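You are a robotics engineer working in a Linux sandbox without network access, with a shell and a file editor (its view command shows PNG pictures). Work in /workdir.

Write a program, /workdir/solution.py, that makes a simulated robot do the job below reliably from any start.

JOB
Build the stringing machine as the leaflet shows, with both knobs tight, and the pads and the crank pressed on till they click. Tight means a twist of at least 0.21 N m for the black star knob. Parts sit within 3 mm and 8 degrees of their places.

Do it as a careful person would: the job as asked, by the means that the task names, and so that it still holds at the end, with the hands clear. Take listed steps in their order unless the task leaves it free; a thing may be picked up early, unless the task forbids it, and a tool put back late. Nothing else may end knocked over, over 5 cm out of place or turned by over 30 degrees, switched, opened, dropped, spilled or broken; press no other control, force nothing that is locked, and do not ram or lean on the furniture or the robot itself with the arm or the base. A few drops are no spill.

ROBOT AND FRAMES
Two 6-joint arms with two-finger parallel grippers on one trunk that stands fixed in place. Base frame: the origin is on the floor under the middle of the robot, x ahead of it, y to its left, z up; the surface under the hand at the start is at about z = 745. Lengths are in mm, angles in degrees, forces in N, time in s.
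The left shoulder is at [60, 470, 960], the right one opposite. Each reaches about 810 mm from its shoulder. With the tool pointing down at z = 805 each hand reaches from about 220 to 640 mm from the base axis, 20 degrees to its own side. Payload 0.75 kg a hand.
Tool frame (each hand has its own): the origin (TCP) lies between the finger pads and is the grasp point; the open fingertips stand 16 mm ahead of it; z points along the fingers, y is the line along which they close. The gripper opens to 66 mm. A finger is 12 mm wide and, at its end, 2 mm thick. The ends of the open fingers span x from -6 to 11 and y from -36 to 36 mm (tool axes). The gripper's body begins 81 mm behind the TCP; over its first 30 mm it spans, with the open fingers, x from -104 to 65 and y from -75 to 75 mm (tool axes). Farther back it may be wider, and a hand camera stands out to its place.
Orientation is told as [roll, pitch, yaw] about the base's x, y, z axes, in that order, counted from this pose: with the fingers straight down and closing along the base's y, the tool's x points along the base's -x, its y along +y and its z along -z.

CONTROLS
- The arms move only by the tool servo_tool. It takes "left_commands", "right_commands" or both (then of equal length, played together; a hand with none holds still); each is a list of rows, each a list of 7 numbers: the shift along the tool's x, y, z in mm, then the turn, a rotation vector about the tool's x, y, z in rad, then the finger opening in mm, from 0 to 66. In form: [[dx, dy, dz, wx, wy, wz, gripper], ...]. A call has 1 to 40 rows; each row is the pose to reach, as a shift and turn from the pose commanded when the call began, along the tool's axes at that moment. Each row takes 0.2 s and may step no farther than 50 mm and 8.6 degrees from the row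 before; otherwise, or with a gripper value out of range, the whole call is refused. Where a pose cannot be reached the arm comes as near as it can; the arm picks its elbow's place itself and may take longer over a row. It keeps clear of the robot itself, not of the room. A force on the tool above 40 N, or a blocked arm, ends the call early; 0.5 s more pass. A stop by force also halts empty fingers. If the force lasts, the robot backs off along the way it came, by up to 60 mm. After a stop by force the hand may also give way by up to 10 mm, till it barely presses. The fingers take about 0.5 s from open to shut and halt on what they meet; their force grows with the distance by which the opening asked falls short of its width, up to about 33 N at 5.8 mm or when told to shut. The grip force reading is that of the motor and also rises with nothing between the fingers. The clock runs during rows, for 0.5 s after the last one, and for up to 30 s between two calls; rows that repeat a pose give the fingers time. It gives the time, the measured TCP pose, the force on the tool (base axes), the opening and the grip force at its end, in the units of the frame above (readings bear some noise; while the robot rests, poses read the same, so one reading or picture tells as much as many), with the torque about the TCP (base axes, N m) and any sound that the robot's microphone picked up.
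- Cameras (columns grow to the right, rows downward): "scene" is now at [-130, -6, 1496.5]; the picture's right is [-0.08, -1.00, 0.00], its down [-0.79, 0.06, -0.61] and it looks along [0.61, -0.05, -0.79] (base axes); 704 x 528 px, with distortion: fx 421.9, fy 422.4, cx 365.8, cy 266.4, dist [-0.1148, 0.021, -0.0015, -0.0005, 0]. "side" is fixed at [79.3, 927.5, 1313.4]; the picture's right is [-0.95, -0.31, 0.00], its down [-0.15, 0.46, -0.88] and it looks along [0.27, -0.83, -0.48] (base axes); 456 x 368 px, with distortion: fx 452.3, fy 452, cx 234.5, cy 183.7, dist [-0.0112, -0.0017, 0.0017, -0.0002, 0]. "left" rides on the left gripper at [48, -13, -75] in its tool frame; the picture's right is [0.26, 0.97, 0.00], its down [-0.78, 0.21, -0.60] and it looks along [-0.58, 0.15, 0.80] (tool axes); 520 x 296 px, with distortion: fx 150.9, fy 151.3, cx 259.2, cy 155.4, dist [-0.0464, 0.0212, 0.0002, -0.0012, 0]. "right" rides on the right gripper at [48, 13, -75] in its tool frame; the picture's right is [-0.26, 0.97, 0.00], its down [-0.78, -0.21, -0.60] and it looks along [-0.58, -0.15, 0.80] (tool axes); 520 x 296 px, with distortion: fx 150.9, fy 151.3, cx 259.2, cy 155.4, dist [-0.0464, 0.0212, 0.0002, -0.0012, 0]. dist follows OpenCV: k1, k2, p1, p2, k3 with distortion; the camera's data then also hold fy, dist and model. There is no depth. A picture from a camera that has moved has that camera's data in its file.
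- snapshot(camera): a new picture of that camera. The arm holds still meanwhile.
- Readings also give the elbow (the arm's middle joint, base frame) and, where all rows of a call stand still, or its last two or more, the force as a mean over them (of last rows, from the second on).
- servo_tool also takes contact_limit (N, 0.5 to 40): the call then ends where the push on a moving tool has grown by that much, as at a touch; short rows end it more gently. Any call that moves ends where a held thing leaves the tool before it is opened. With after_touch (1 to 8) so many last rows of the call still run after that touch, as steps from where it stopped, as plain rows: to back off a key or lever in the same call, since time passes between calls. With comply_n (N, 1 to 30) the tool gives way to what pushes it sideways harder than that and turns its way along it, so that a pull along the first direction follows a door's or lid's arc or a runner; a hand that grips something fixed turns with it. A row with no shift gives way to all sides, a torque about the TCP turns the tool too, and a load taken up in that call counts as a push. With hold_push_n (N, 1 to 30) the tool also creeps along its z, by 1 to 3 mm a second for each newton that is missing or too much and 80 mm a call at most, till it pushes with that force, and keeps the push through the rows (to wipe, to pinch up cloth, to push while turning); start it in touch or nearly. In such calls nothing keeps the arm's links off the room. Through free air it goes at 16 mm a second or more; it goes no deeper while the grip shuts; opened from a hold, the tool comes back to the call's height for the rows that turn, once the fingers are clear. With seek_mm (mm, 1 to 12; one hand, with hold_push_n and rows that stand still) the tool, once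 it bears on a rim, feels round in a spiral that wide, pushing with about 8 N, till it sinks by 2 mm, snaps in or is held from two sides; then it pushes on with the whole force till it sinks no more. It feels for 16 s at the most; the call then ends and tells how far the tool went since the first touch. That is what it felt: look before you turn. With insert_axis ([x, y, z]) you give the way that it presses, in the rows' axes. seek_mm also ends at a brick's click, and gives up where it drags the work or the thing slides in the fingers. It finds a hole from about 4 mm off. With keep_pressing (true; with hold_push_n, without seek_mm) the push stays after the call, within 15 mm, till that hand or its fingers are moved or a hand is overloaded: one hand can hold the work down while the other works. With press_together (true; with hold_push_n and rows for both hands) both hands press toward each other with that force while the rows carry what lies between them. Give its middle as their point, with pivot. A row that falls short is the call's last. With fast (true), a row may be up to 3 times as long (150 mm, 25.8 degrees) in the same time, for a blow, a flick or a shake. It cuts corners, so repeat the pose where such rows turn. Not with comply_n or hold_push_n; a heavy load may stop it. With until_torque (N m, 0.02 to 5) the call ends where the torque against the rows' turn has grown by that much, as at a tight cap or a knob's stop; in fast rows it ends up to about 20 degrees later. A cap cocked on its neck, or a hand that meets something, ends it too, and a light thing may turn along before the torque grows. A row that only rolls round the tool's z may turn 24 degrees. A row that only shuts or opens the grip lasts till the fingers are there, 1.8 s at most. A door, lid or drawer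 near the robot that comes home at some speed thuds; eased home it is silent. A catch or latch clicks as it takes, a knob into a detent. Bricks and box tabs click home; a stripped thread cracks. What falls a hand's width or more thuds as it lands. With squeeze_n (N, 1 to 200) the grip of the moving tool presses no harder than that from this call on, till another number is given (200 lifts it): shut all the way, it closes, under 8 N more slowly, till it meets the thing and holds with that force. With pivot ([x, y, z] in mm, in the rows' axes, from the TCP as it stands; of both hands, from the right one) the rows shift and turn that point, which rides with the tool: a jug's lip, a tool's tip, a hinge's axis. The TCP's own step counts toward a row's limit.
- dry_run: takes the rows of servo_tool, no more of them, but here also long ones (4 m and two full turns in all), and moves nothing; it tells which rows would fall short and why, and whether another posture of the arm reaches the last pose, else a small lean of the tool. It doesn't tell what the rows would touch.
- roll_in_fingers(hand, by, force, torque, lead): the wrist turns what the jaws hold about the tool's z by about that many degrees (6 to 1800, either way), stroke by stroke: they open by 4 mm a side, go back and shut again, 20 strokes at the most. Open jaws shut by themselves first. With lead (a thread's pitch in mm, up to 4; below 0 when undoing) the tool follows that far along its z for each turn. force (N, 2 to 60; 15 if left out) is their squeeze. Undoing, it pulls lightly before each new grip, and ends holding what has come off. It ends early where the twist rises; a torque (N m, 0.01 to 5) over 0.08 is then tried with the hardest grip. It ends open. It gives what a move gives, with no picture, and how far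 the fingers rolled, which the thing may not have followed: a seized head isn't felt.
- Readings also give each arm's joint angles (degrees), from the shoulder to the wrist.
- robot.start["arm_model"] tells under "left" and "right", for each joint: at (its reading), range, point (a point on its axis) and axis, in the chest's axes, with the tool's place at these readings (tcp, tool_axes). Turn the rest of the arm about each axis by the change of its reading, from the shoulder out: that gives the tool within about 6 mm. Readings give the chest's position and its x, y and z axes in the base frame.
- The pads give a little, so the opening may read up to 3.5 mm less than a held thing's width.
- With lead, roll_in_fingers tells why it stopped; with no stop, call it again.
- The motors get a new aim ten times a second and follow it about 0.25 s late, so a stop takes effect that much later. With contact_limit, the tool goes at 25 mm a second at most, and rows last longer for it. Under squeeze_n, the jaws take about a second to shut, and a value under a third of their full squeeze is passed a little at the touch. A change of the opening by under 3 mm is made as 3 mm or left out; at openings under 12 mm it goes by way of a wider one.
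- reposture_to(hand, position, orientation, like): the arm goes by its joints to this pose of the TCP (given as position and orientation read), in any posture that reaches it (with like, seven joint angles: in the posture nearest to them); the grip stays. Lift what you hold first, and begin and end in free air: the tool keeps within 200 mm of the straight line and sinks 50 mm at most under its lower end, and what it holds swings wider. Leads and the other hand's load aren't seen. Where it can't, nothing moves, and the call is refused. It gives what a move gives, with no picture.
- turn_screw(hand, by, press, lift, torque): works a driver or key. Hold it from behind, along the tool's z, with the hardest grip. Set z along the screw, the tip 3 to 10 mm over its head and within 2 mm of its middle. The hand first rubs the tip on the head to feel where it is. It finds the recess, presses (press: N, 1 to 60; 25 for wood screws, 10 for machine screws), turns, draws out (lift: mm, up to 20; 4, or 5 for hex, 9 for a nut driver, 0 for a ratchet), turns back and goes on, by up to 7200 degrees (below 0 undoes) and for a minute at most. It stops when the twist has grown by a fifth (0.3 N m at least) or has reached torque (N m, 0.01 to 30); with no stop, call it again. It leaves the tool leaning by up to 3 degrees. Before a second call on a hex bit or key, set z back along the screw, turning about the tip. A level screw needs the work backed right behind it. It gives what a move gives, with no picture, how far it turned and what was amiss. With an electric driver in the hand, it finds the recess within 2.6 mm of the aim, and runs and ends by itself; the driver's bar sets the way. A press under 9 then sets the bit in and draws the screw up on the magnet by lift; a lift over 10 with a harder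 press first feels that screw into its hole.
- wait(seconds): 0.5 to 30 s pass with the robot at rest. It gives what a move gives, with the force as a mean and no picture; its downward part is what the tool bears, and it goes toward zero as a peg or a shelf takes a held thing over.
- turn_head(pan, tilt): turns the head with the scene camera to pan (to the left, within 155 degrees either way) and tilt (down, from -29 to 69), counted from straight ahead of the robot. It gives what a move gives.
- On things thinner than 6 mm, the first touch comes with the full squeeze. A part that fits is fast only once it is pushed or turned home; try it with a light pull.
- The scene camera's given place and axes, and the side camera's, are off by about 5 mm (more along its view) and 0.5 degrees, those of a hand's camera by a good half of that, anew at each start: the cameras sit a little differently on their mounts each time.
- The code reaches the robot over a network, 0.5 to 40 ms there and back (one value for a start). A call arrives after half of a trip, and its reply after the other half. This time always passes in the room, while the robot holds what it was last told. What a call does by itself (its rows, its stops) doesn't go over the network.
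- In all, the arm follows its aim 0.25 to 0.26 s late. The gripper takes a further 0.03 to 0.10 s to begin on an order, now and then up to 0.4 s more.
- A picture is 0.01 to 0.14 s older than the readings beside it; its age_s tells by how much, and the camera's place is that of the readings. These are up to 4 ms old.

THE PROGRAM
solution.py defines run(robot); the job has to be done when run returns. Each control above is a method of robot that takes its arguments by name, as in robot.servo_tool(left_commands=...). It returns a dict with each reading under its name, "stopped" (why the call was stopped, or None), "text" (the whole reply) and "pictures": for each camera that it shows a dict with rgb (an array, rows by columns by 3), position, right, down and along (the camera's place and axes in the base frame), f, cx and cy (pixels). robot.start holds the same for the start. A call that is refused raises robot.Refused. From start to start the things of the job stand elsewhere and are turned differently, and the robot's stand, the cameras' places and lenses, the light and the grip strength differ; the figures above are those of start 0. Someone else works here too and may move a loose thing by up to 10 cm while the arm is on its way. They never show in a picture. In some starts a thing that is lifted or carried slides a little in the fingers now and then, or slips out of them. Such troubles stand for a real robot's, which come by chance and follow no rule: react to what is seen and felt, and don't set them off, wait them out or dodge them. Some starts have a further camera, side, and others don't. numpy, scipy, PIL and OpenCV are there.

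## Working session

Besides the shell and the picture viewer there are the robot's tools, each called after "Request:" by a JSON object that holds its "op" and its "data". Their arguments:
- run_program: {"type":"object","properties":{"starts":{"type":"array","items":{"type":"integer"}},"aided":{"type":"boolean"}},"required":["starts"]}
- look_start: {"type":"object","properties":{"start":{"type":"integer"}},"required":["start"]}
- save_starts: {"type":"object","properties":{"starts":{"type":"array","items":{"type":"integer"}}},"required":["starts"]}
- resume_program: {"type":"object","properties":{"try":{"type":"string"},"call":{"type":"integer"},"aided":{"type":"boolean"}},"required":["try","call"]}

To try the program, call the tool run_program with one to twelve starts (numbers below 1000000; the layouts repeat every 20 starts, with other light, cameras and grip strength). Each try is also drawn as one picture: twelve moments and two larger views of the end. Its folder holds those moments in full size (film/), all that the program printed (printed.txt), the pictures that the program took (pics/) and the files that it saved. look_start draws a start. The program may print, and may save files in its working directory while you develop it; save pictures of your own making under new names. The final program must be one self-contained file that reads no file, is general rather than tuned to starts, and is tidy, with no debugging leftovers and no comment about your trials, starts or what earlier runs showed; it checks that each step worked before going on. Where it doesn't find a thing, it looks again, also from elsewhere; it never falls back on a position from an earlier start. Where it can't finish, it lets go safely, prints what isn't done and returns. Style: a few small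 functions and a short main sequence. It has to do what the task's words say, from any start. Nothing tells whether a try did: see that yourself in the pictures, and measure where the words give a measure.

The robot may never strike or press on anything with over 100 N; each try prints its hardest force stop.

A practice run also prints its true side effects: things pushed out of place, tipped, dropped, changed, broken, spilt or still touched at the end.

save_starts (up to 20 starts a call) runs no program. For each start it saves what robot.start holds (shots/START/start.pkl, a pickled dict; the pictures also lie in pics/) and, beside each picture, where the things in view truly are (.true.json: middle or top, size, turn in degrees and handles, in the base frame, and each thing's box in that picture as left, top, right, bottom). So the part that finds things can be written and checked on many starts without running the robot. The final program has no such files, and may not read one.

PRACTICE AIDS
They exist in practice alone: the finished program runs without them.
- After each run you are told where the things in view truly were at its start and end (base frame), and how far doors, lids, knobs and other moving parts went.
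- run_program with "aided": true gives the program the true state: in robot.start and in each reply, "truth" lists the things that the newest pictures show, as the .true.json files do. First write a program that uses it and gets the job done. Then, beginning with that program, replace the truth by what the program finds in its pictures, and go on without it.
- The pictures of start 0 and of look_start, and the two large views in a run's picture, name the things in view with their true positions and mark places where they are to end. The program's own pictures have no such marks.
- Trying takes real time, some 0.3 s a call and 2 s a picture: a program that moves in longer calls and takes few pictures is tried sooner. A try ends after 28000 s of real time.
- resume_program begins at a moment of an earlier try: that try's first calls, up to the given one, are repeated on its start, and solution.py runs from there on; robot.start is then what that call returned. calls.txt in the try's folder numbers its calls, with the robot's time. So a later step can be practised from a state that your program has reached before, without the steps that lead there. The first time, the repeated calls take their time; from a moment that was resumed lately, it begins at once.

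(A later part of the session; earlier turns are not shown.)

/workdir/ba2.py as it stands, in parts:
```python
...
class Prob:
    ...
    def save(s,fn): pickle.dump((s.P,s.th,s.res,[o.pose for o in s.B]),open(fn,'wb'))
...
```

Request:
{"op": "run_program", "data": {"starts": [249,250,255,254,256,261,252,259,251,257,247,264]}}

```text
start 249: the program ran to its end; ended at 2479 s after 871 calls; force stops 0; side effects: none; picture: runs/065_start249/film.png
truly, at the start (base frame, mm): white bearing ring middle [460.0, 416.0, 760.0], turned 72.0 degrees; turntable bar middle [345.0, 8.0, 786.0], turned -96.0 degrees; yellow lock pin middle [414.0, 268.0, 755.0], turned 7.0 degrees; black tower middle [297.0, 464.0, 776.0], turned 99.0 degrees; support fork middle [613.0, 380.0, 765.0], turned 51.0 degrees; black tower middle [461.0, -403.0, 776.0], turned 15.0 degrees; support fork middle [569.0, -302.0, 765.0], turned -178.0 degrees; toothed wheel middle [369.0, -296.0, 759.0], turned -176.0 degrees; green string drum middle [436.0, -274.0, 771.0], turned 90.0 degrees; black star knob middle [295.0, 403.0, 765.0], turned 168.0 degrees; red side pad middle [380.0, 362.0, 764.0], turned -152.0 degrees; red side pad middle [457.0, 344.0, 764.0], turned 139.0 degrees; black star knob middle [441.0, -345.0, 765.0], turned 90.0 degrees; red side pad middle [287.0, -315.0, 764.0], turned -37.0 degrees; red side pad middle [347.0, -466.0, 755.0], turned 92.0 degrees; winding crank middle [374.0, -379.0, 774.0], turned -90.0 degrees
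truly, at the end (base frame, mm): white bearing ring middle [486.0, 75.0, 785.0], turned 41.0 degrees; turntable bar middle [487.0, 75.0, 832.0], turned -90.0 degrees; yellow lock pin middle [487.0, 15.0, 804.0], turned -105.0 degrees; black tower middle [486.0, 225.0, 827.0], turned 90.0 degrees; support fork middle [486.0, 216.0, 861.0], turned -90.0 degrees; black tower middle [487.0, -75.0, 827.0], turned -89.0 degrees; support fork middle [487.0, -67.0, 861.0], turned 90.0 degrees; toothed wheel middle [486.0, -162.0, 829.0], turned -174.0 degrees; green string drum middle [486.0, -162.0, 851.0], turned 110.0 degrees; black star knob middle [486.0, 225.0, 871.0], turned 123.0 degrees; red side pad middle [556.0, 183.0, 870.0], turned -105.0 degrees; red side pad middle [416.0, 183.0, 870.0], turned 120.0 degrees; black star knob middle [487.0, -75.0, 871.0], turned 63.0 degrees; red side pad middle [557.0, -33.0, 870.0], turned -90.0 degrees; red side pad middle [417.0, -34.0, 870.0], turned -49.0 degrees; winding crank middle [486.0, -187.0, 889.0], turned -90.0 degrees
the stringing machine is built

start 250: the program ran to its end; ended at 3041 s after 1141 calls; force stops 0; side effects: none; picture: runs/065_start250/film.png
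truly, at the start (base frame, mm): white bearing ring middle [349.0, 379.0, 759.0], turned 9.0 degrees; turntable bar middle [256.0, -141.0, 786.0], turned -83.0 degrees; yellow lock pin middle [241.0, 287.0, 775.0], turned 154.0 degrees; black tower middle [417.0, 366.0, 776.0], turned -172.0 degrees; support fork middle [574.0, 233.0, 764.0], turned 94.0 degrees; black tower middle [400.0, -518.0, 776.0], turned 92.0 degrees; support fork middle [558.0, -487.0, 765.0], turned -100.0 degrees; toothed wheel middle [290.0, -384.0, 759.0], turned 92.0 degrees; green string drum middle [385.0, -380.0, 771.0], turned 92.0 degrees; black star knob middle [257.0, 340.0, 765.0], turned 179.0 degrees; red side pad middle [301.0, 152.0, 754.0], turned 2.0 degrees; red side pad middle [313.0, 293.0, 764.0], turned 111.0 degrees; black star knob middle [392.0, -451.0, 765.0], turned 92.0 degrees; red side pad middle [236.0, -385.0, 764.0], turned 34.0 degrees; red side pad middle [257.0, -544.0, 764.0], turned -135.0 degrees; winding crank middle [336.0, -495.0, 764.0], turned 84.0 degrees
truly, at the end (base frame, mm): white bearing ring middle [436.0, -24.0, 785.0], turned 150.0 degrees; turntable bar middle [437.0, -24.0, 832.0], turned -90.0 degrees; yellow lock pin middle [437.0, -85.0, 804.0], turned -58.0 degrees; black tower middle [437.0, 125.0, 827.0], turned -180.0 degrees; support fork middle [437.0, 117.0, 861.0], turned -90.0 degrees; black tower middle [436.0, -174.0, 827.0], turned 0.0 degrees; support fork middle [436.0, -165.0, 861.0], turned 90.0 degrees; toothed wheel middle [436.0, -262.0, 829.0], turned 109.0 degrees; green string drum middle [436.0, -262.0, 851.0], turned 103.0 degrees; black star knob middle [437.0, 126.0, 871.0], turned -116.0 degrees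; red side pad middle [367.0, 83.0, 870.0], turned 92.0 degrees; red side pad middle [507.0, 83.0, 870.0], turned -114.0 degrees; black star knob middle [436.0, -174.0, 871.0], turned 4.0 degrees; red side pad middle [507.0, -132.0, 870.0], turned -57.0 degrees; red side pad middle [367.0, -132.0, 870.0], turned 173.0 degrees; winding crank middle [436.0, -286.0, 889.0], turned -90.0 degrees
trying again: the fork slipped out of the right hand
trying again: the pad doesn't go on
the stringing machine is built

start 255: the program ran to its end; ended at 3243 s after 1240 calls; force stops 0; side effects: none; picture: runs/065_start255/film.png
truly, at the start (base frame, mm): white bearing ring middle [479.0, 376.0, 760.0], turned 139.0 degrees; turntable bar middle [330.0, 30.0, 786.0], turned -92.0 degrees; yellow lock pin middle [382.0, 450.0, 775.0], turned -72.0 degrees; black tower middle [447.0, 488.0, 776.0], turned 46.0 degrees; support fork middle [652.0, 408.0, 764.0], turned 91.0 degrees; black tower middle [469.0, -302.0, 776.0], turned -84.0 degrees; support fork middle [611.0, -250.0, 765.0], turned 66.0 degrees; toothed wheel middle [365.0, -236.0, 759.0], turned 90.0 degrees; green string drum middle [460.0, -236.0, 771.0], turned 90.0 degrees; black star knob middle [327.0, 452.0, 765.0], turned 154.0 degrees; red side pad middle [400.0, 401.0, 764.0], turned 0.0 degrees; red side pad middle [274.0, 520.0, 754.0], turned 94.0 degrees; black star knob middle [536.0, -373.0, 765.0], turned 14.0 degrees; red side pad middle [285.0, -370.0, 754.0], turned 84.0 degrees; red side pad middle [288.0, -268.0, 754.0], turned -86.0 degrees; winding crank middle [416.0, -373.0, 764.0], turned 70.0 degrees
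truly, at the end (base frame, mm): white bearing ring middle [486.0, 125.0, 785.0], turned 119.0 degrees; turntable bar middle [487.0, 125.0, 832.0], turned -90.0 degrees; yellow lock pin middle [487.0, 65.0, 804.0], turned -59.0 degrees; black tower middle [486.0, 275.0, 827.0], turned 1.0 degrees; support fork middle [486.0, 267.0, 861.0], turned -89.0 degrees; black tower middle [487.0, -25.0, 827.0], turned 90.0 degrees; support fork middle [487.0, -16.0, 861.0], turned 90.0 degrees; toothed wheel middle [487.0, -111.0, 829.0], turned -25.0 degrees; green string drum middle [486.0, -112.0, 851.0], turned -27.0 degrees; black star knob middle [486.0, 275.0, 871.0], turned 125.0 degrees; red side pad middle [416.0, 233.0, 870.0], turned -59.0 degrees; red side pad middle [556.0, 234.0, 870.0], turned 118.0 degrees; black star knob middle [487.0, -25.0, 871.0], turned 60.0 degrees; red side pad middle [417.0, 17.0, 870.0], turned 76.0 degrees; red side pad middle [557.0, 17.0, 870.0], turned 86.0 degrees; winding crank middle [486.0, -136.0, 889.0], turned -90.0 degrees
trying again: the knob is no longer where it was
the stringing machine is built

start 254: the program ran to its end; ended at 2657 s after 973 calls; force stops 0; side effects: none; picture: runs/065_start254/film.png
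truly, at the start (base frame, mm): white bearing ring middle [469.0, 192.0, 760.0], turned 158.0 degrees; turntable bar middle [338.0, -109.0, 786.0], turned 100.0 degrees; yellow lock pin middle [396.0, 317.0, 775.0], turned -127.0 degrees; black tower middle [292.0, 325.0, 776.0], turned 90.0 degrees; support fork middle [625.0, 330.0, 764.0], turned -66.0 degrees; black tower middle [460.0, -560.0, 776.0], turned 33.0 degrees; support fork middle [602.0, -483.0, 765.0], turned -85.0 degrees; toothed wheel middle [333.0, -422.0, 759.0], turned 91.0 degrees; green string drum middle [428.0, -419.0, 771.0], turned 91.0 degrees; black star knob middle [464.0, 313.0, 765.0], turned -138.0 degrees; red side pad middle [407.0, 251.0, 764.0], turned -141.0 degrees; red side pad middle [302.0, 187.0, 764.0], turned 128.0 degrees; black star knob middle [450.0, -504.0, 765.0], turned -174.0 degrees; red side pad middle [394.0, -616.0, 755.0], turned -16.0 degrees; red side pad middle [279.0, -575.0, 764.0], turned 119.0 degrees; winding crank middle [337.0, -503.0, 764.0], turned -106.0 degrees
truly, at the end (base frame, mm): white bearing ring middle [487.0, -74.0, 785.0], turned 71.0 degrees; turntable bar middle [487.0, -74.0, 832.0], turned 90.0 degrees; yellow lock pin middle [487.0, -134.0, 804.0], turned 74.0 degrees; black tower middle [489.0, 75.0, 827.0], turned 180.0 degrees; support fork middle [489.0, 66.0, 861.0], turned -90.0 degrees; black tower middle [485.0, -225.0, 827.0], turned 89.0 degrees; support fork middle [486.0, -215.0, 861.0], turned 89.0 degrees; toothed wheel middle [486.0, -312.0, 829.0], turned 91.0 degrees; green string drum middle [486.0, -312.0, 851.0], turned 91.0 degrees; black star knob middle [488.0, 76.0, 871.0], turned 179.0 degrees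; red side pad middle [558.0, 33.0, 870.0], turned 87.0 degrees; red side pad middle [418.0, 34.0, 870.0], turned -169.0 degrees; black star knob middle [486.0, -224.0, 871.0], turned -178.0 degrees; red side pad middle [416.0, -181.0, 870.0], turned -24.0 degrees; red side pad middle [556.0, -183.0, 870.0], turned -94.0 degrees; winding crank middle [486.0, -336.0, 889.0], turned -90.0 degrees
the stringing machine is built

start 256: the program ran to its end; ended at 2573 s after 932 calls; force stops 0; side effects: none; picture: runs/065_start256/film.png
truly, at the start (base frame, mm): white bearing ring middle [358.0, 191.0, 760.0], turned 46.0 degrees; turntable bar middle [246.0, -67.0, 786.0], turned -94.0 degrees; yellow lock pin middle [238.0, 234.0, 775.0], turned -86.0 degrees; black tower middle [247.0, 289.0, 776.0], turned 20.0 degrees; support fork middle [524.0, 262.0, 765.0], turned 118.0 degrees; black tower middle [417.0, -509.0, 776.0], turned 88.0 degrees; support fork middle [557.0, -522.0, 765.0], turned -50.0 degrees; toothed wheel middle [316.0, -367.0, 759.0], turned 88.0 degrees; green string drum middle [411.0, -370.0, 771.0], turned 88.0 degrees; black star knob middle [367.0, 265.0, 765.0], turned -112.0 degrees; red side pad middle [472.0, 404.0, 755.0], turned -111.0 degrees; red side pad middle [335.0, 334.0, 764.0], turned -75.0 degrees; black star knob middle [414.0, -441.0, 765.0], turned 88.0 degrees; red side pad middle [353.0, -311.0, 754.0], turned 178.0 degrees; red side pad middle [261.0, -564.0, 754.0], turned -7.0 degrees; winding crank middle [330.0, -485.0, 764.0], turned 84.0 degrees
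truly, at the end (base frame, mm): white bearing ring middle [436.0, -25.0, 785.0], turned -118.0 degrees; turntable bar middle [437.0, -24.0, 832.0], turned -90.0 degrees; yellow lock pin middle [437.0, -85.0, 804.0], turned 105.0 degrees; black tower middle [437.0, 125.0, 827.0], turned 90.0 degrees; support fork middle [438.0, 116.0, 861.0], turned -90.0 degrees; black tower middle [435.0, -175.0, 827.0], turned 0.0 degrees; support fork middle [435.0, -166.0, 861.0], turned 90.0 degrees; toothed wheel middle [435.0, -262.0, 829.0], turned 94.0 degrees; green string drum middle [436.0, -262.0, 851.0], turned 103.0 degrees; black star knob middle [437.0, 126.0, 871.0], turned -172.0 degrees; red side pad middle [508.0, 83.0, 870.0], turned 17.0 degrees; red side pad middle [368.0, 83.0, 870.0], turned 29.0 degrees; black star knob middle [436.0, -174.0, 871.0], turned 64.0 degrees; red side pad middle [506.0, -133.0, 870.0], turned 120.0 degrees; red side pad middle [366.0, -133.0, 870.0], turned 105.0 degrees; winding crank middle [436.0, -287.0, 889.0], turned -90.0 degrees
the stringing machine is built

start 261: the program ran to its end; ended at 2835 s after 1005 calls; force stops 0; side effects: none; picture: runs/065_start261/film.png
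truly, at the start (base frame, mm): white bearing ring middle [271.0, 392.0, 758.0], turned -53.0 degrees; turntable bar middle [339.0, 0.0, 786.0], turned 106.0 degrees; yellow lock pin middle [313.0, 297.0, 775.0], turned 96.0 degrees; black tower middle [435.0, 438.0, 773.0], turned 83.0 degrees; support fork middle [638.0, 312.0, 763.0], turned -84.0 degrees; black tower middle [421.0, -476.0, 776.0], turned -59.0 degrees; support fork middle [597.0, -343.0, 765.0], turned -100.0 degrees; toothed wheel middle [320.0, -325.0, 759.0], turned 44.0 degrees; green string drum middle [435.0, -320.0, 771.0], turned 89.0 degrees; black star knob middle [464.0, 329.0, 765.0], turned 161.0 degrees; red side pad middle [370.0, 296.0, 764.0], turned -42.0 degrees; red side pad middle [309.0, 215.0, 755.0], turned 140.0 degrees; black star knob middle [451.0, -393.0, 765.0], turned 89.0 degrees; red side pad middle [278.0, -507.0, 754.0], turned -39.0 degrees; red side pad middle [311.0, -422.0, 764.0], turned -17.0 degrees; winding crank middle [370.0, -424.0, 774.0], turned -91.0 degrees
truly, at the end (base frame, mm): white bearing ring middle [487.0, 26.0, 785.0], turned 66.0 degrees; turntable bar middle [487.0, 26.0, 832.0], turned 90.0 degrees; yellow lock pin middle [487.0, -35.0, 804.0], turned -75.0 degrees; black tower middle [486.0, 175.0, 827.0], turned 180.0 degrees; support fork middle [486.0, 167.0, 861.0], turned -90.0 degrees; black tower middle [486.0, -124.0, 827.0], turned -180.0 degrees; support fork middle [487.0, -116.0, 861.0], turned 90.0 degrees; toothed wheel middle [486.0, -212.0, 829.0], turned 37.0 degrees; green string drum middle [485.0, -212.0, 851.0], turned 94.0 degrees; black star knob middle [487.0, 176.0, 871.0], turned 123.0 degrees;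 red side pad middle [557.0, 134.0, 870.0], turned -117.0 degrees; red side pad middle [417.0, 133.0, 870.0], turned 4.0 degrees; black star knob middle [487.0, -124.0, 871.0], turned -58.0 degrees; red side pad middle [417.0, -82.0, 870.0], turned 150.0 degrees; red side pad middle [557.0, -83.0, 870.0], turned -65.0 degrees; winding crank middle [486.0, -236.0, 889.0], turned -90.0 degrees
the stringing machine is built

start 252: the program ran to its end; ended at 3145 s after 1098 calls; force stops 0; side effects: none; picture: runs/065_start252/film.png
truly, at the start (base frame, mm): white bearing ring middle [402.0, 203.0, 760.0], turned -149.0 degrees; turntable bar middle [314.0, -144.0, 786.0], turned -85.0 degrees; yellow lock pin middle [487.0, 234.0, 775.0], turned 81.0 degrees; black tower middle [398.0, 395.0, 772.0], turned -83.0 degrees; support fork middle [648.0, 294.0, 761.0], turned 61.0 degrees; black tower middle [446.0, -513.0, 776.0], turned 90.0 degrees; support fork middle [598.0, -522.0, 765.0], turned -25.0 degrees; toothed wheel middle [341.0, -374.0, 759.0], turned 90.0 degrees; green string drum middle [436.0, -374.0, 771.0], turned 90.0 degrees; black star knob middle [288.0, 192.0, 765.0], turned -78.0 degrees; red side pad middle [325.0, 252.0, 764.0], turned 121.0 degrees; red side pad middle [300.0, 344.0, 764.0], turned -127.0 degrees; black star knob middle [466.0, -447.0, 765.0], turned 60.0 degrees; red side pad middle [302.0, -566.0, 755.0], turned -140.0 degrees; red side pad middle [390.0, -323.0, 755.0], turned -82.0 degrees; winding crank middle [328.0, -468.0, 764.0], turned 35.0 degrees
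truly, at the end (base frame, mm): white bearing ring middle [486.0, -24.0, 785.0], turned -2.0 degrees; turntable bar middle [486.0, -25.0, 832.0], turned 90.0 degrees; yellow lock pin middle [487.0, -85.0, 804.0], turned 2.0 degrees; black tower middle [486.0, 125.0, 827.0], turned -179.0 degrees; support fork middle [486.0, 116.0, 861.0], turned -89.0 degrees; black tower middle [487.0, -175.0, 827.0], turned 0.0 degrees; support fork middle [487.0, -166.0, 861.0], turned 90.0 degrees; toothed wheel middle [486.0, -262.0, 829.0], turned 107.0 degrees; green string drum middle [486.0, -262.0, 851.0], turned 110.0 degrees; black star knob middle [486.0, 125.0, 871.0], turned -55.0 degrees; red side pad middle [417.0, 82.0, 870.0], turned -124.0 degrees; red side pad middle [557.0, 83.0, 870.0], turned 24.0 degrees; black star knob middle [487.0, -175.0, 871.0], turned 63.0 degrees; red side pad middle [417.0, -133.0, 870.0], turned -162.0 degrees; red side pad middle [557.0, -133.0, 870.0], turned 51.0 degrees; winding crank middle [486.0, -286.0, 889.0], turned -89.0 degrees
trying again: the tower is no longer where it was
the stringing machine is built

start 259: the program ran to its end; ended at 2628 s after 994 calls; force stops 0; side effects: none; picture: runs/065_start259/film.png
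truly, at the start (base frame, mm): white bearing ring middle [378.0, 214.0, 760.0], turned 141.0 degrees; turntable bar middle [247.0, -133.0, 786.0], turned -92.0 degrees; yellow lock pin middle [257.0, 353.0, 775.0], turned 169.0 degrees; black tower middle [409.0, 352.0, 776.0], turned 93.0 degrees; support fork middle [532.0, 358.0, 765.0], turned 39.0 degrees; black tower middle [477.0, -496.0, 776.0], turned 99.0 degrees; support fork middle [552.0, -385.0, 765.0], turned 69.0 degrees; toothed wheel middle [291.0, -374.0, 759.0], turned 90.0 degrees; green string drum middle [386.0, -374.0, 771.0], turned 90.0 degrees; black star knob middle [266.0, 185.0, 765.0], turned 135.0 degrees; red side pad middle [219.0, 308.0, 754.0], turned 89.0 degrees; red side pad middle [308.0, 246.0, 764.0], turned 45.0 degrees; black star knob middle [398.0, -526.0, 765.0], turned -119.0 degrees; red side pad middle [295.0, -566.0, 755.0], turned 75.0 degrees; red side pad middle [259.0, -429.0, 764.0], turned -108.0 degrees; winding crank middle [361.0, -463.0, 764.0], turned -62.0 degrees
truly, at the end (base frame, mm): white bearing ring middle [436.0, -25.0, 785.0], turned -95.0 degrees; turntable bar middle [437.0, -24.0, 832.0], turned 90.0 degrees; yellow lock pin middle [437.0, -85.0, 804.0], turned -45.0 degrees; black tower middle [436.0, 125.0, 827.0], turned 90.0 degrees; support fork middle [437.0, 117.0, 861.0], turned -89.0 degrees; black tower middle [437.0, -174.0, 827.0], turned 0.0 degrees; support fork middle [438.0, -165.0, 861.0], turned 90.0 degrees; toothed wheel middle [436.0, -262.0, 829.0], turned 104.0 degrees; green string drum middle [436.0, -262.0, 851.0], turned 98.0 degrees; black star knob middle [437.0, 126.0, 871.0], turned -119.0 degrees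; red side pad middle [507.0, 85.0, 870.0], turned -164.0 degrees; red side pad middle [367.0, 82.0, 870.0], turned -148.0 degrees; black star knob middle [437.0, -174.0, 871.0], turned -116.0 degrees; red side pad middle [368.0, -132.0, 870.0], turned 65.0 degrees; red side pad middle [508.0, -133.0, 870.0], turned 158.0 degrees; winding crank middle [436.0, -286.0, 889.0], turned -90.0 degrees
trying again: the fingers closed to 0 mm on the ring
the stringing machine is built

start 251: the program ran to its end; ended at 2892 s after 1076 calls; force stops 0; side effects: none; picture: runs/065_start251/film.png
truly, at the start (base frame, mm): white bearing ring middle [485.0, 331.0, 760.0], turned 151.0 degrees; turntable bar middle [381.0, 66.0, 786.0], turned -105.0 degrees; yellow lock pin middle [375.0, 353.0, 775.0], turned 135.0 degrees; black tower middle [448.0, 415.0, 776.0], turned -3.0 degrees; support fork middle [673.0, 414.0, 765.0], turned 120.0 degrees; black tower middle [490.0, -428.0, 776.0], turned 86.0 degrees; support fork middle [653.0, -375.0, 765.0], turned 64.0 degrees; toothed wheel middle [407.0, -308.0, 759.0], turned 84.0 degrees; green string drum middle [490.0, -289.0, 771.0], turned 86.0 degrees; black star knob middle [391.0, 274.0, 757.0], turned -92.0 degrees; red side pad middle [516.0, 426.0, 764.0], turned -162.0 degrees; red side pad middle [334.0, 443.0, 764.0], turned -30.0 degrees; black star knob middle [490.0, -360.0, 765.0], turned 86.0 degrees; red side pad middle [356.0, -421.0, 764.0], turned 86.0 degrees; red side pad middle [310.0, -280.0, 754.0], turned 83.0 degrees; winding crank middle [421.0, -390.0, 774.0], turned -94.0 degrees
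truly, at the end (base frame, mm): white bearing ring middle [536.0, 75.0, 785.0], turned -109.0 degrees; turntable bar middle [537.0, 75.0, 832.0], turned -90.0 degrees; yellow lock pin middle [537.0, 15.0, 804.0], turned -95.0 degrees; black tower middle [536.0, 225.0, 827.0], turned 0.0 degrees; support fork middle [536.0, 216.0, 861.0], turned -90.0 degrees; black tower middle [538.0, -75.0, 827.0], turned -180.0 degrees; support fork middle [538.0, -66.0, 861.0], turned 90.0 degrees; toothed wheel middle [536.0, -162.0, 829.0], turned -133.0 degrees; green string drum middle [536.0, -162.0, 851.0], turned 100.0 degrees; black star knob middle [536.0, 225.0, 871.0], turned 124.0 degrees; red side pad middle [466.0, 182.0, 870.0], turned 167.0 degrees; red side pad middle [606.0, 183.0, 870.0], turned 25.0 degrees; black star knob middle [537.0, -75.0, 871.0], turned 0.0 degrees; red side pad middle [467.0, -33.0, 870.0], turned 45.0 degrees; red side pad middle [607.0, -32.0, 870.0], turned -27.0 degrees; winding crank middle [536.0, -186.0, 889.0], turned -90.0 degrees
the stringing machine is built

start 257: the program ran to its end; ended at 2959 s after 1080 calls; force stops 0; side effects: none; picture: runs/065_start257/film.png
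truly, at the start (base frame, mm): white bearing ring middle [474.0, 244.0, 760.0], turned 74.0 degrees; turntable bar middle [327.0, -81.0, 786.0], turned -83.0 degrees; yellow lock pin middle [403.0, 275.0, 775.0], turned 178.0 degrees; black tower middle [418.0, 447.0, 772.0], turned 73.0 degrees; support fork middle [646.0, 380.0, 761.0], turned -119.0 degrees; black tower middle [453.0, -487.0, 776.0], turned 87.0 degrees; support fork middle [611.0, -453.0, 765.0], turned 65.0 degrees; toothed wheel middle [341.0, -347.0, 759.0], turned 12.0 degrees; green string drum middle [445.0, -342.0, 771.0], turned 83.0 degrees; black star knob middle [299.0, 284.0, 765.0], turned -173.0 degrees; red side pad middle [324.0, 434.0, 755.0], turned 23.0 degrees; red side pad middle [272.0, 434.0, 754.0], turned -139.0 degrees; black star knob middle [470.0, -416.0, 765.0], turned 14.0 degrees; red side pad middle [353.0, -525.0, 754.0], turned -175.0 degrees; red side pad middle [261.0, -340.0, 754.0], turned 89.0 degrees; winding crank middle [371.0, -439.0, 774.0], turned -97.0 degrees
truly, at the end (base frame, mm): white bearing ring middle [487.0, 25.0, 785.0], turned 96.0 degrees; turntable bar middle [487.0, 25.0, 832.0], turned -90.0 degrees; yellow lock pin middle [487.0, -35.0, 804.0], turned 2.0 degrees; black tower middle [488.0, 175.0, 827.0], turned 90.0 degrees; support fork middle [488.0, 166.0, 861.0], turned -90.0 degrees; black tower middle [486.0, -125.0, 827.0], turned 0.0 degrees; support fork middle [486.0, -116.0, 861.0], turned 90.0 degrees; toothed wheel middle [486.0, -212.0, 829.0], turned 14.0 degrees; green string drum middle [486.0, -212.0, 851.0], turned 96.0 degrees; black star knob middle [487.0, 175.0, 871.0], turned -177.0 degrees; red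 side pad middle [418.0, 133.0, 870.0], turned -166.0 degrees; red side pad middle [558.0, 133.0, 870.0], turned 16.0 degrees; black star knob middle [486.0, -125.0, 871.0], turned 62.0 degrees; red side pad middle [416.0, -83.0, 870.0], turned -41.0 degrees; red side pad middle [556.0, -83.0, 870.0], turned 81.0 degrees; winding crank middle [486.0, -237.0, 889.0], turned -90.0 degrees
the stringing machine is built

start 247: the program ran to its end; ended at 2974 s after 1263 calls; force stops 0; side effects: none; picture: runs/065_start247/film.png
truly, at the start (base frame, mm): white bearing ring middle [439.0, 310.0, 760.0], turned 90.0 degrees; turntable bar middle [330.0, -8.0, 786.0], turned 95.0 degrees; yellow lock pin middle [410.0, 391.0, 775.0], turned -59.0 degrees; black tower middle [404.0, 490.0, 773.0], turned -44.0 degrees; support fork middle [565.0, 354.0, 765.0], turned -87.0 degrees; black tower middle [325.0, -393.0, 776.0], turned 176.0 degrees; support fork middle [588.0, -346.0, 765.0], turned 105.0 degrees; toothed wheel middle [337.0, -264.0, 759.0], turned 91.0 degrees; green string drum middle [432.0, -263.0, 771.0], turned 91.0 degrees; black star knob middle [286.0, 388.0, 765.0], turned 131.0 degrees; red side pad middle [377.0, 351.0, 764.0], turned 18.0 degrees; red side pad middle [346.0, 421.0, 764.0], turned 87.0 degrees; black star knob middle [458.0, -426.0, 765.0], turned -153.0 degrees; red side pad middle [253.0, -330.0, 754.0], turned -98.0 degrees; red side pad middle [249.0, -307.0, 754.0], turned 94.0 degrees; winding crank middle [392.0, -342.0, 764.0], turned -162.0 degrees
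truly, at the end (base frame, mm): white bearing ring middle [487.0, 76.0, 785.0], turned -77.0 degrees; turntable bar middle [487.0, 76.0, 832.0], turned 90.0 degrees; yellow lock pin middle [487.0, 15.0, 804.0], turned 59.0 degrees; black tower middle [486.0, 226.0, 827.0], turned -89.0 degrees; support fork middle [486.0, 217.0, 861.0], turned -89.0 degrees; black tower middle [487.0, -74.0, 827.0], turned 90.0 degrees; support fork middle [487.0, -65.0, 861.0], turned 90.0 degrees; toothed wheel middle [486.0, -161.0, 829.0], turned 86.0 degrees; green string drum middle [486.0, -161.0, 851.0], turned 94.0 degrees; black star knob middle [486.0, 226.0, 871.0], turned 124.0 degrees; red side pad middle [416.0, 183.0, 870.0], turned 92.0 degrees; red side pad middle [556.0, 184.0, 870.0], turned 165.0 degrees; black star knob middle [488.0, -74.0, 871.0], turned 174.0 degrees; red side pad middle [417.0, -32.0, 870.0], turned 106.0 degrees; red side pad middle [557.0, -32.0, 870.0], turned -29.0 degrees; winding crank middle [486.0, -186.0, 889.0], turned -90.0 degrees
trying again: the pad doesn't go on
the stringing machine is built

start 264: the program ran to its end; ended at 3257 s after 1260 calls; force stops 1, the hardest at 40 N; side effects: none; picture: runs/065_start264/film.png
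truly, at the start (base frame, mm): white bearing ring middle [370.0, 141.0, 757.0], turned -6.0 degrees; turntable bar middle [442.0, -166.0, 786.0], turned 75.0 degrees; yellow lock pin middle [500.0, 289.0, 775.0], turned 88.0 degrees; black tower middle [569.0, 318.0, 776.0], turned 107.0 degrees; support fork middle [656.0, 195.0, 765.0], turned 178.0 degrees; black tower middle [523.0, -568.0, 776.0], turned 86.0 degrees; support fork middle [683.0, -527.0, 765.0], turned -120.0 degrees; toothed wheel middle [427.0, -423.0, 759.0], turned 86.0 degrees; green string drum middle [522.0, -428.0, 771.0], turned 86.0 degrees; black star knob middle [458.0, 220.0, 765.0], turned 0.0 degrees; red side pad middle [383.0, 302.0, 764.0], turned 16.0 degrees; red side pad middle [415.0, 220.0, 764.0], turned 57.0 degrees; black star knob middle [484.0, -507.0, 765.0], turned 27.0 degrees; red side pad middle [387.0, -513.0, 764.0], turned -89.0 degrees; red side pad middle [391.0, -473.0, 764.0], turned -14.0 degrees; winding crank middle [440.0, -590.0, 762.0], turned 101.0 degrees
truly, at the end (base frame, mm): white bearing ring middle [587.0, -75.0, 785.0], turned -69.0 degrees; turntable bar middle [587.0, -75.0, 832.0], turned 90.0 degrees; yellow lock pin middle [586.0, -135.0, 804.0], turned 149.0 degrees; black tower middle [588.0, 75.0, 827.0], turned -180.0 degrees; support fork middle [588.0, 66.0, 861.0], turned -90.0 degrees; black tower middle [586.0, -225.0, 827.0], turned 90.0 degrees; support fork middle [587.0, -216.0, 861.0], turned 90.0 degrees; toothed wheel middle [586.0, -311.0, 829.0], turned 99.0 degrees; green string drum middle [586.0, -312.0, 851.0], turned 103.0 degrees; black star knob middle [587.0, 75.0, 871.0], turned 58.0 degrees; red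 side pad middle [658.0, 33.0, 870.0], turned 120.0 degrees; red side pad middle [518.0, 33.0, 870.0], turned 138.0 degrees; black star knob middle [587.0, -225.0, 871.0], turned 63.0 degrees; red side pad middle [517.0, -183.0, 870.0], turned -32.0 degrees; red side pad middle [657.0, -183.0, 870.0], turned -128.0 degrees; winding crank middle [586.0, -336.0, 889.0], turned -90.0 degrees
trying again: the fingers didn't get down to the fork
the stringing machine is built
```

```bash
cd /workdir && md5sum solution.py sol_065.py && ls runs/065_start264 runs/065_start264/film | head -40 && for s in 249 250 255 254 256 261 252 259 251 257 247 264; do echo "== $s"; cat runs/065_start$s/printed.txt; done; tail -5 runs/065_start264/calls.txt; grep -n -i -E "stop|force" runs/065_start264/calls.txt | head; sed -n 1,40p solution.py
```

```text
44e0eb49f72d06c312df4a592a1d1e45  solution.py
44e0eb49f72d06c312df4a592a1d1e45  sol_065.py
runs/065_start264:
calls.txt
film
film.png
pics
printed.txt
solution.py

runs/065_start264/film:
00_0s.png
01_54s.png
02_153s.png
03_290s.png
04_464s.png
05_728s.png
06_1123s.png
07_1391s.png
08_1719s.png
09_2117s.png
10_2888s.png
11_3257s.png
== 249
the stringing machine is built
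== 250
trying again: the fork slipped out of the right hand
trying again: the pad doesn't go on
the stringing machine is built
== 255
trying again: the knob is no longer where it was
the stringing machine is built
== 254
the stringing machine is built
== 256
the stringing machine is built
== 261
the stringing machine is built
== 252
trying again: the tower is no longer where it was
the stringing machine is built
== 259
trying again: the fingers closed to 0 mm on the ring
the stringing machine is built
== 251
the stringing machine is built
== 257
the stringing machine is built
== 247
trying again: the pad doesn't go on
the stringing machine is built
== 264
trying again: the fingers didn't get down to the fork
the stringing machine is built
1256 3238.4 s snapshot
1257 3243.7 s servo_tool
1258 3243.7 s snapshot
1259 3252.9 s servo_tool
1260 3257.4 s servo_tool
import contextlib
import itertools
import re

import cv2
import numpy as np
from scipy.spatial import ConvexHull, cKDTree
from scipy.spatial.transform import Rotation

X, Y, Z = np.eye(3)
DEG = np.pi / 180

# ---------------------------------------------------------------- poses (4 x 4 matrices, mm)


def unit(v):
    return v / np.maximum(np.linalg.norm(v, axis=-1, keepdims=True), 1e-12)


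def spin(vector):
    return cv2.Rodrigues(np.asarray(vector, float))[0]


def spin_of(matrix):
    return Rotation.from_matrix(matrix[:3, :3]).as_rotvec()


def pose(place=(0, 0, 0), axes=None):
    out = np.eye(4)
    out[:3, 3] = place
    if axes is not None:
        out[:3, :3] = axes
    return out


def flat(x, y, z, yaw=0.0):
    return pose((x, y, z), spin(Z * yaw))


def inverse(p):
```

View /workdir/runs/065_start264/film.png

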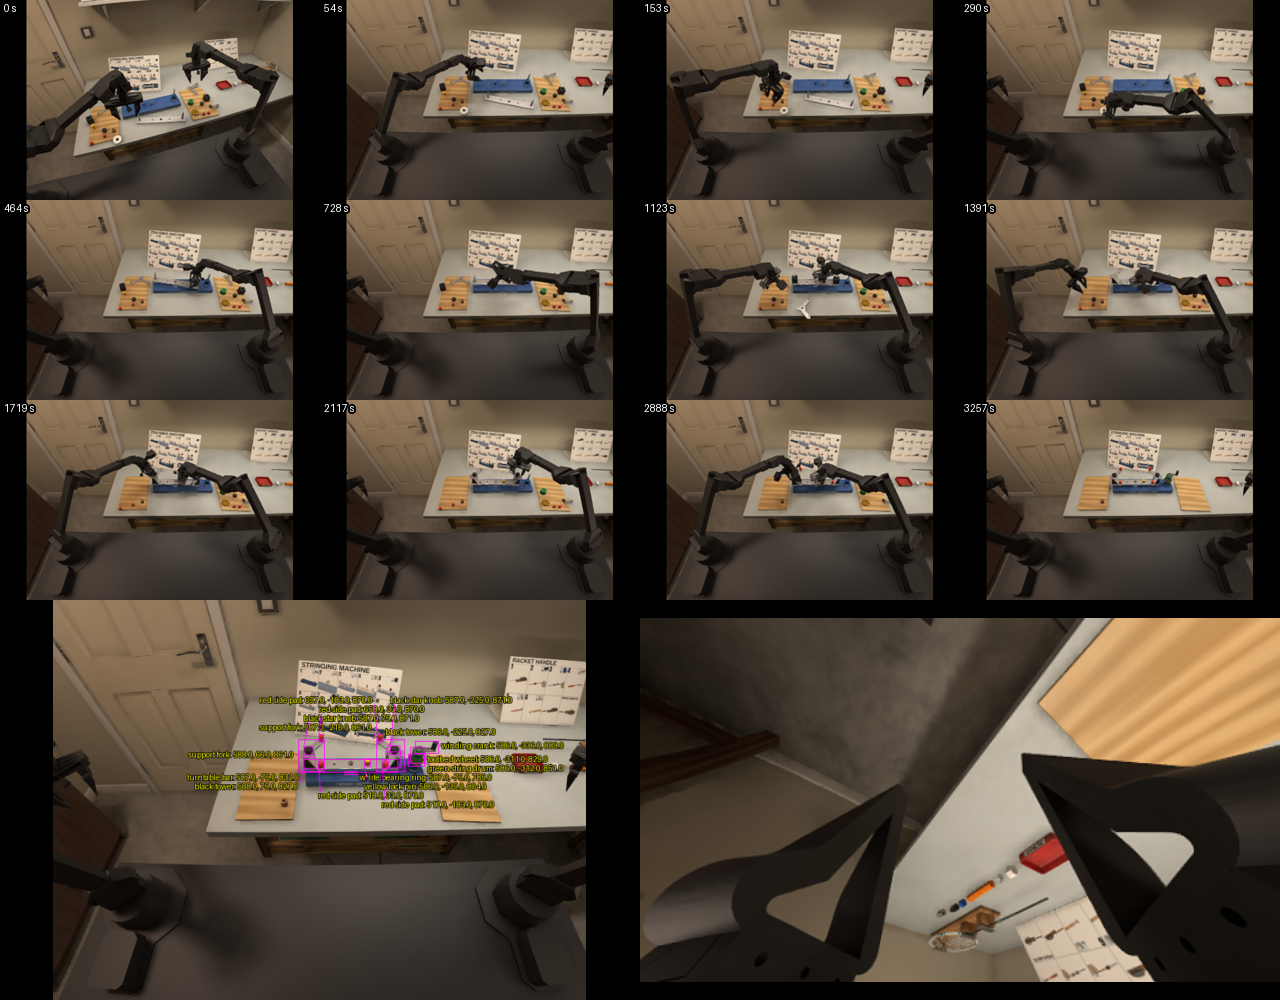

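View /workdir/runs/065_start250/film.png

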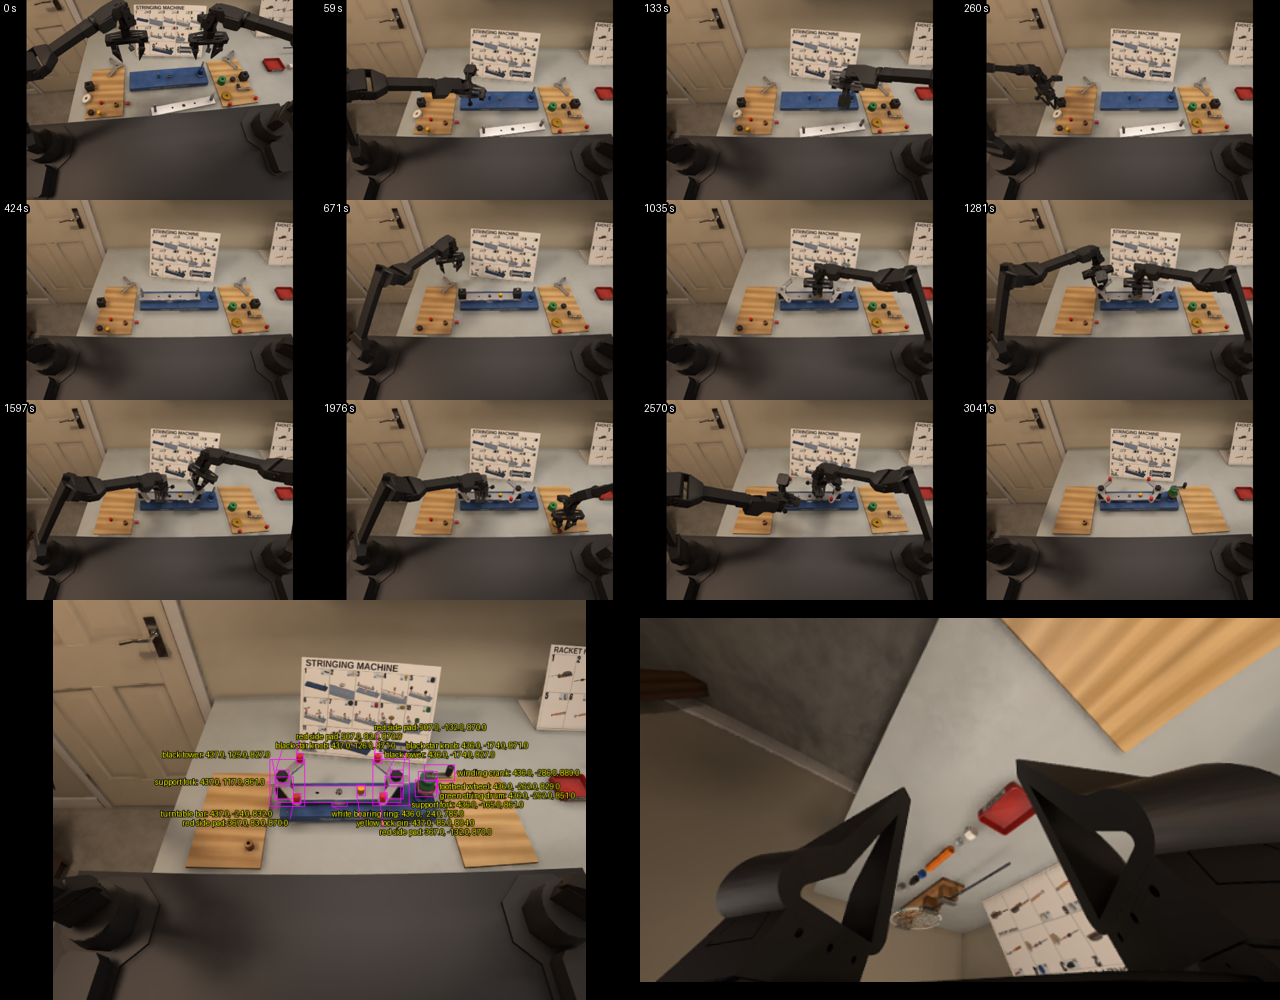

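```bash
cd /workdir && python - <<'E'
import glob
from PIL import Image, ImageDraw
S=[249,250,255,254,256,261,252,259,251,257,247,264]
W,H=480,270
m=Image.new('RGB',(W*3,H*4))
for i,s in enumerate(S):
    f=sorted(glob.glob(f'runs/065_start{s}/film/*.png'))[-1]
    im=Image.open(f).convert('RGB');w,h=im.size
    im=im.crop((int(w*.17),int(h*.14),int(w*.95),int(h*.725))).resize((W,H),Image.LANCZOS)
    ImageDraw.Draw(im).text((4,4),str(s),fill='yellow')
    m.paste(im,(W*(i%3),H*(i//3)))
m.save('ends_065.png')
E
ls *.png | head -50; sed -n '/^def leaflet/,/^$/p' solution.py; grep -n -i -E "spare|decoy|brown|bush|spacer" solution.py; ls runs/065_start264/pics | wc -l; awk '$2>1000 && $2<1200' runs/065_start264/calls.txt | sed -n '1p;$p'
```

```text
ends_065.png
def leaflet():
    bar = Step("bar", None, flat(0, 0, DECK + 12), (24,), 1.5)
    forks = [Step("fork", bar, flat(x, 0, 59, np.pi * (x > 0)), (23, 8), 3) for x in (-POST, POST)]
    return [Step("ring", None, flat(0, 0, DECK), (36,)), bar, Step("pin", None, flat(*BUSH, DECK + 3.7), (22, 8.3), locks=bar),
            *(Step("tower", bar, flat(x, 0, 14), (68, 53), 3) for x in (-POST, POST)), *forks,
            *(Step("knob", bar, flat(fork.at[0, 3], 0, 68.2), (14,), 8, fork) for fork in forks),
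            *(Step("pad", fork, flat(*pin, 9.2), (13,)) for fork in forks[::-1] for pin in FORK_PINS),
            Step("wheel", None, flat(*SPINDLE, DECK + 46), (54, 43.5)),
            Step("drum", None, flat(*SPINDLE, DECK + 56.2), (44, 33)),
            Step("crank", None, flat(*SPINDLE, DECK + 90), (10,), 3)]

455:BUSH, SPINDLE, POST = (60, 0), (236.5, 0), 150
460:    [SLAB, rod(7.8, DECK, DECK + 36), rod(10.7, DECK, DECK + 12, BUSH), rod(23.3, DECK, DECK + 6, SPINDLE),
463:    [(circle(4.3, BUSH, 16), DECK + 12, 1)]
845:    spare = np.minimum(joints / DEG - [-75, -85, 26, -125, 12, -168], [105, 66, 168, 125, 121, 168] - joints / DEG).min(-1)
846:    return np.minimum(spare, (wrist_place(joints)[0] - 100) / 4)
1159:RED, YELLOW, GREEN, BLACK, PALE, BROWN = range(6)
1179:    Kind("holder", HOLDER, 1, (BROWN, 0), ROUND, []))}
1261:        worth = 0.4 if kind.colour in (PALE, BROWN) else 1.0
1421:    spare, bend = leeway(joints), joints[..., 2] / DEG
1422:    cost = np.maximum(0, 1 - spare / 20) ** 2 * 8 + abs(joints[..., 5]) / 3
1423:    return np.where(spare > 0, cost + np.maximum(0, 55 - bend) / 8 + load * np.maximum(0, 78 - bend) / 20, np.inf)
1587:    spots = [(-22, 0, DECK + 26)] if beyond_pin else [(28, 0, DECK + 26), (*BUSH, DECK + 45.7)]
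1598:    STEP, SPARE, OPENING = 6.0, 18.0, 48.0
1618:        tools = (*self.arc(0, self.span + self.SPARE, 0)[::3], self.tool(0, 45))
1627:        joints = arm.joints_to(np.array([strokes.tool(0, 45), *strokes.arc(0, span + strokes.SPARE, 8)]))
1694:    return [Step("ring", None, flat(0, 0, DECK), (36,)), bar, Step("pin", None, flat(*BUSH, DECK + 3.7), (22, 8.3), locks=bar),
2098:    for angle in np.arange(start, start + strokes.SPARE, 1.5):
358
355 1005.1 s servo_tool
437 1196.9 s snapshot
```

View /workdir/ends_065.png

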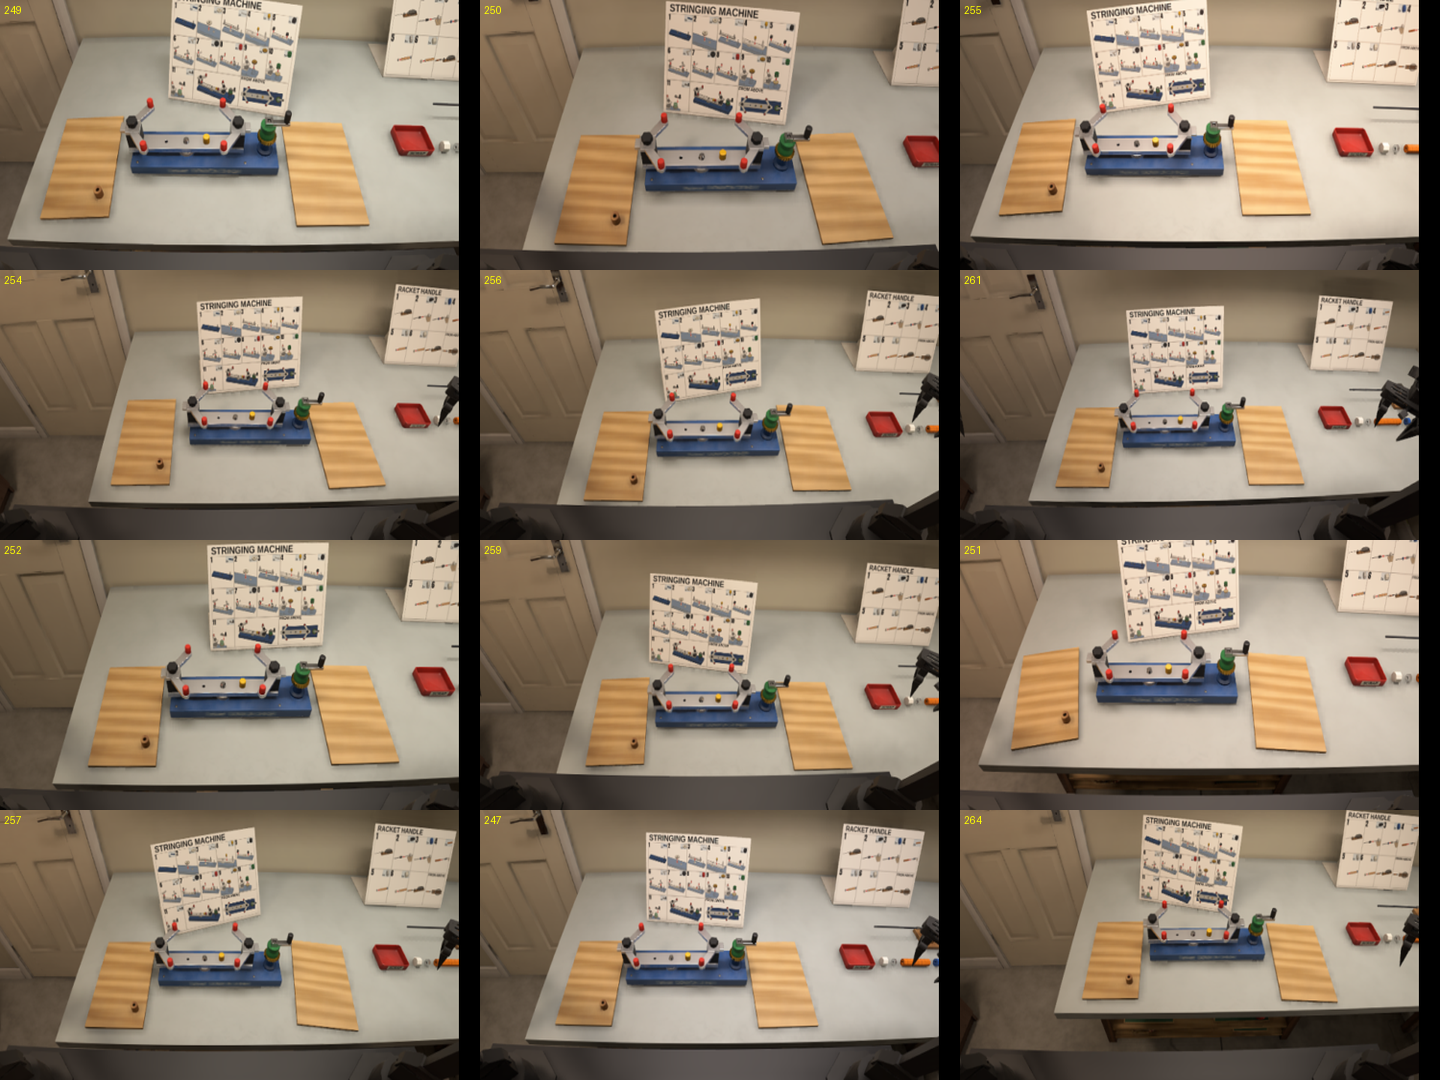

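```bash
cd /workdir && ls runs/065_start264/pics | awk -F_ '$1+0>=300 && $1+0<=470' | grep png | tr '\n' ' '; echo; cat mont.py; python - <<'E'
from PIL import Image
a=[Image.open(f'runs/065_start264/film/{n}.png').convert('RGB') for n in ('06_1123s','07_1391s')]
m=Image.new('RGB',(a[0].width*2,a[0].height))
for i,x in enumerate(a): m.paste(x,(i*a[0].width,0))
m.save('fork_264.png')
E
```

```text
308_right.png 310_right.png 319_left.png 328_left.png 342_left.png 344_left.png 353_right.png 361_right.png 377_right.png 379_right.png 391_left.png 397_left.png 402_right.png 408_left.png 410_left.png 412_left.png 414_left.png 422_left.png 430_left.png 439_left.png 441_left.png 444_left.png 457_left.png 465_left.png 
import sys,cv2,numpy as np
d=sys.argv[1];names=sys.argv[2:];ims=[]
for n in names:
    import glob
    f=glob.glob(f'/workdir/runs/{d}/pics/{n}_*.png')[0];im=cv2.imread(f);im=cv2.resize(im,(520,296));cv2.putText(im,f.split('/')[-1],(4,14),0,.5,(0,255,255),1);ims.append(im)
while len(ims)%3: ims.append(np.zeros_like(ims[0]))
cv2.imwrite('v/mont.png',np.vstack([np.hstack(ims[i:i+3]) for i in range(0,len(ims),3)]))
```

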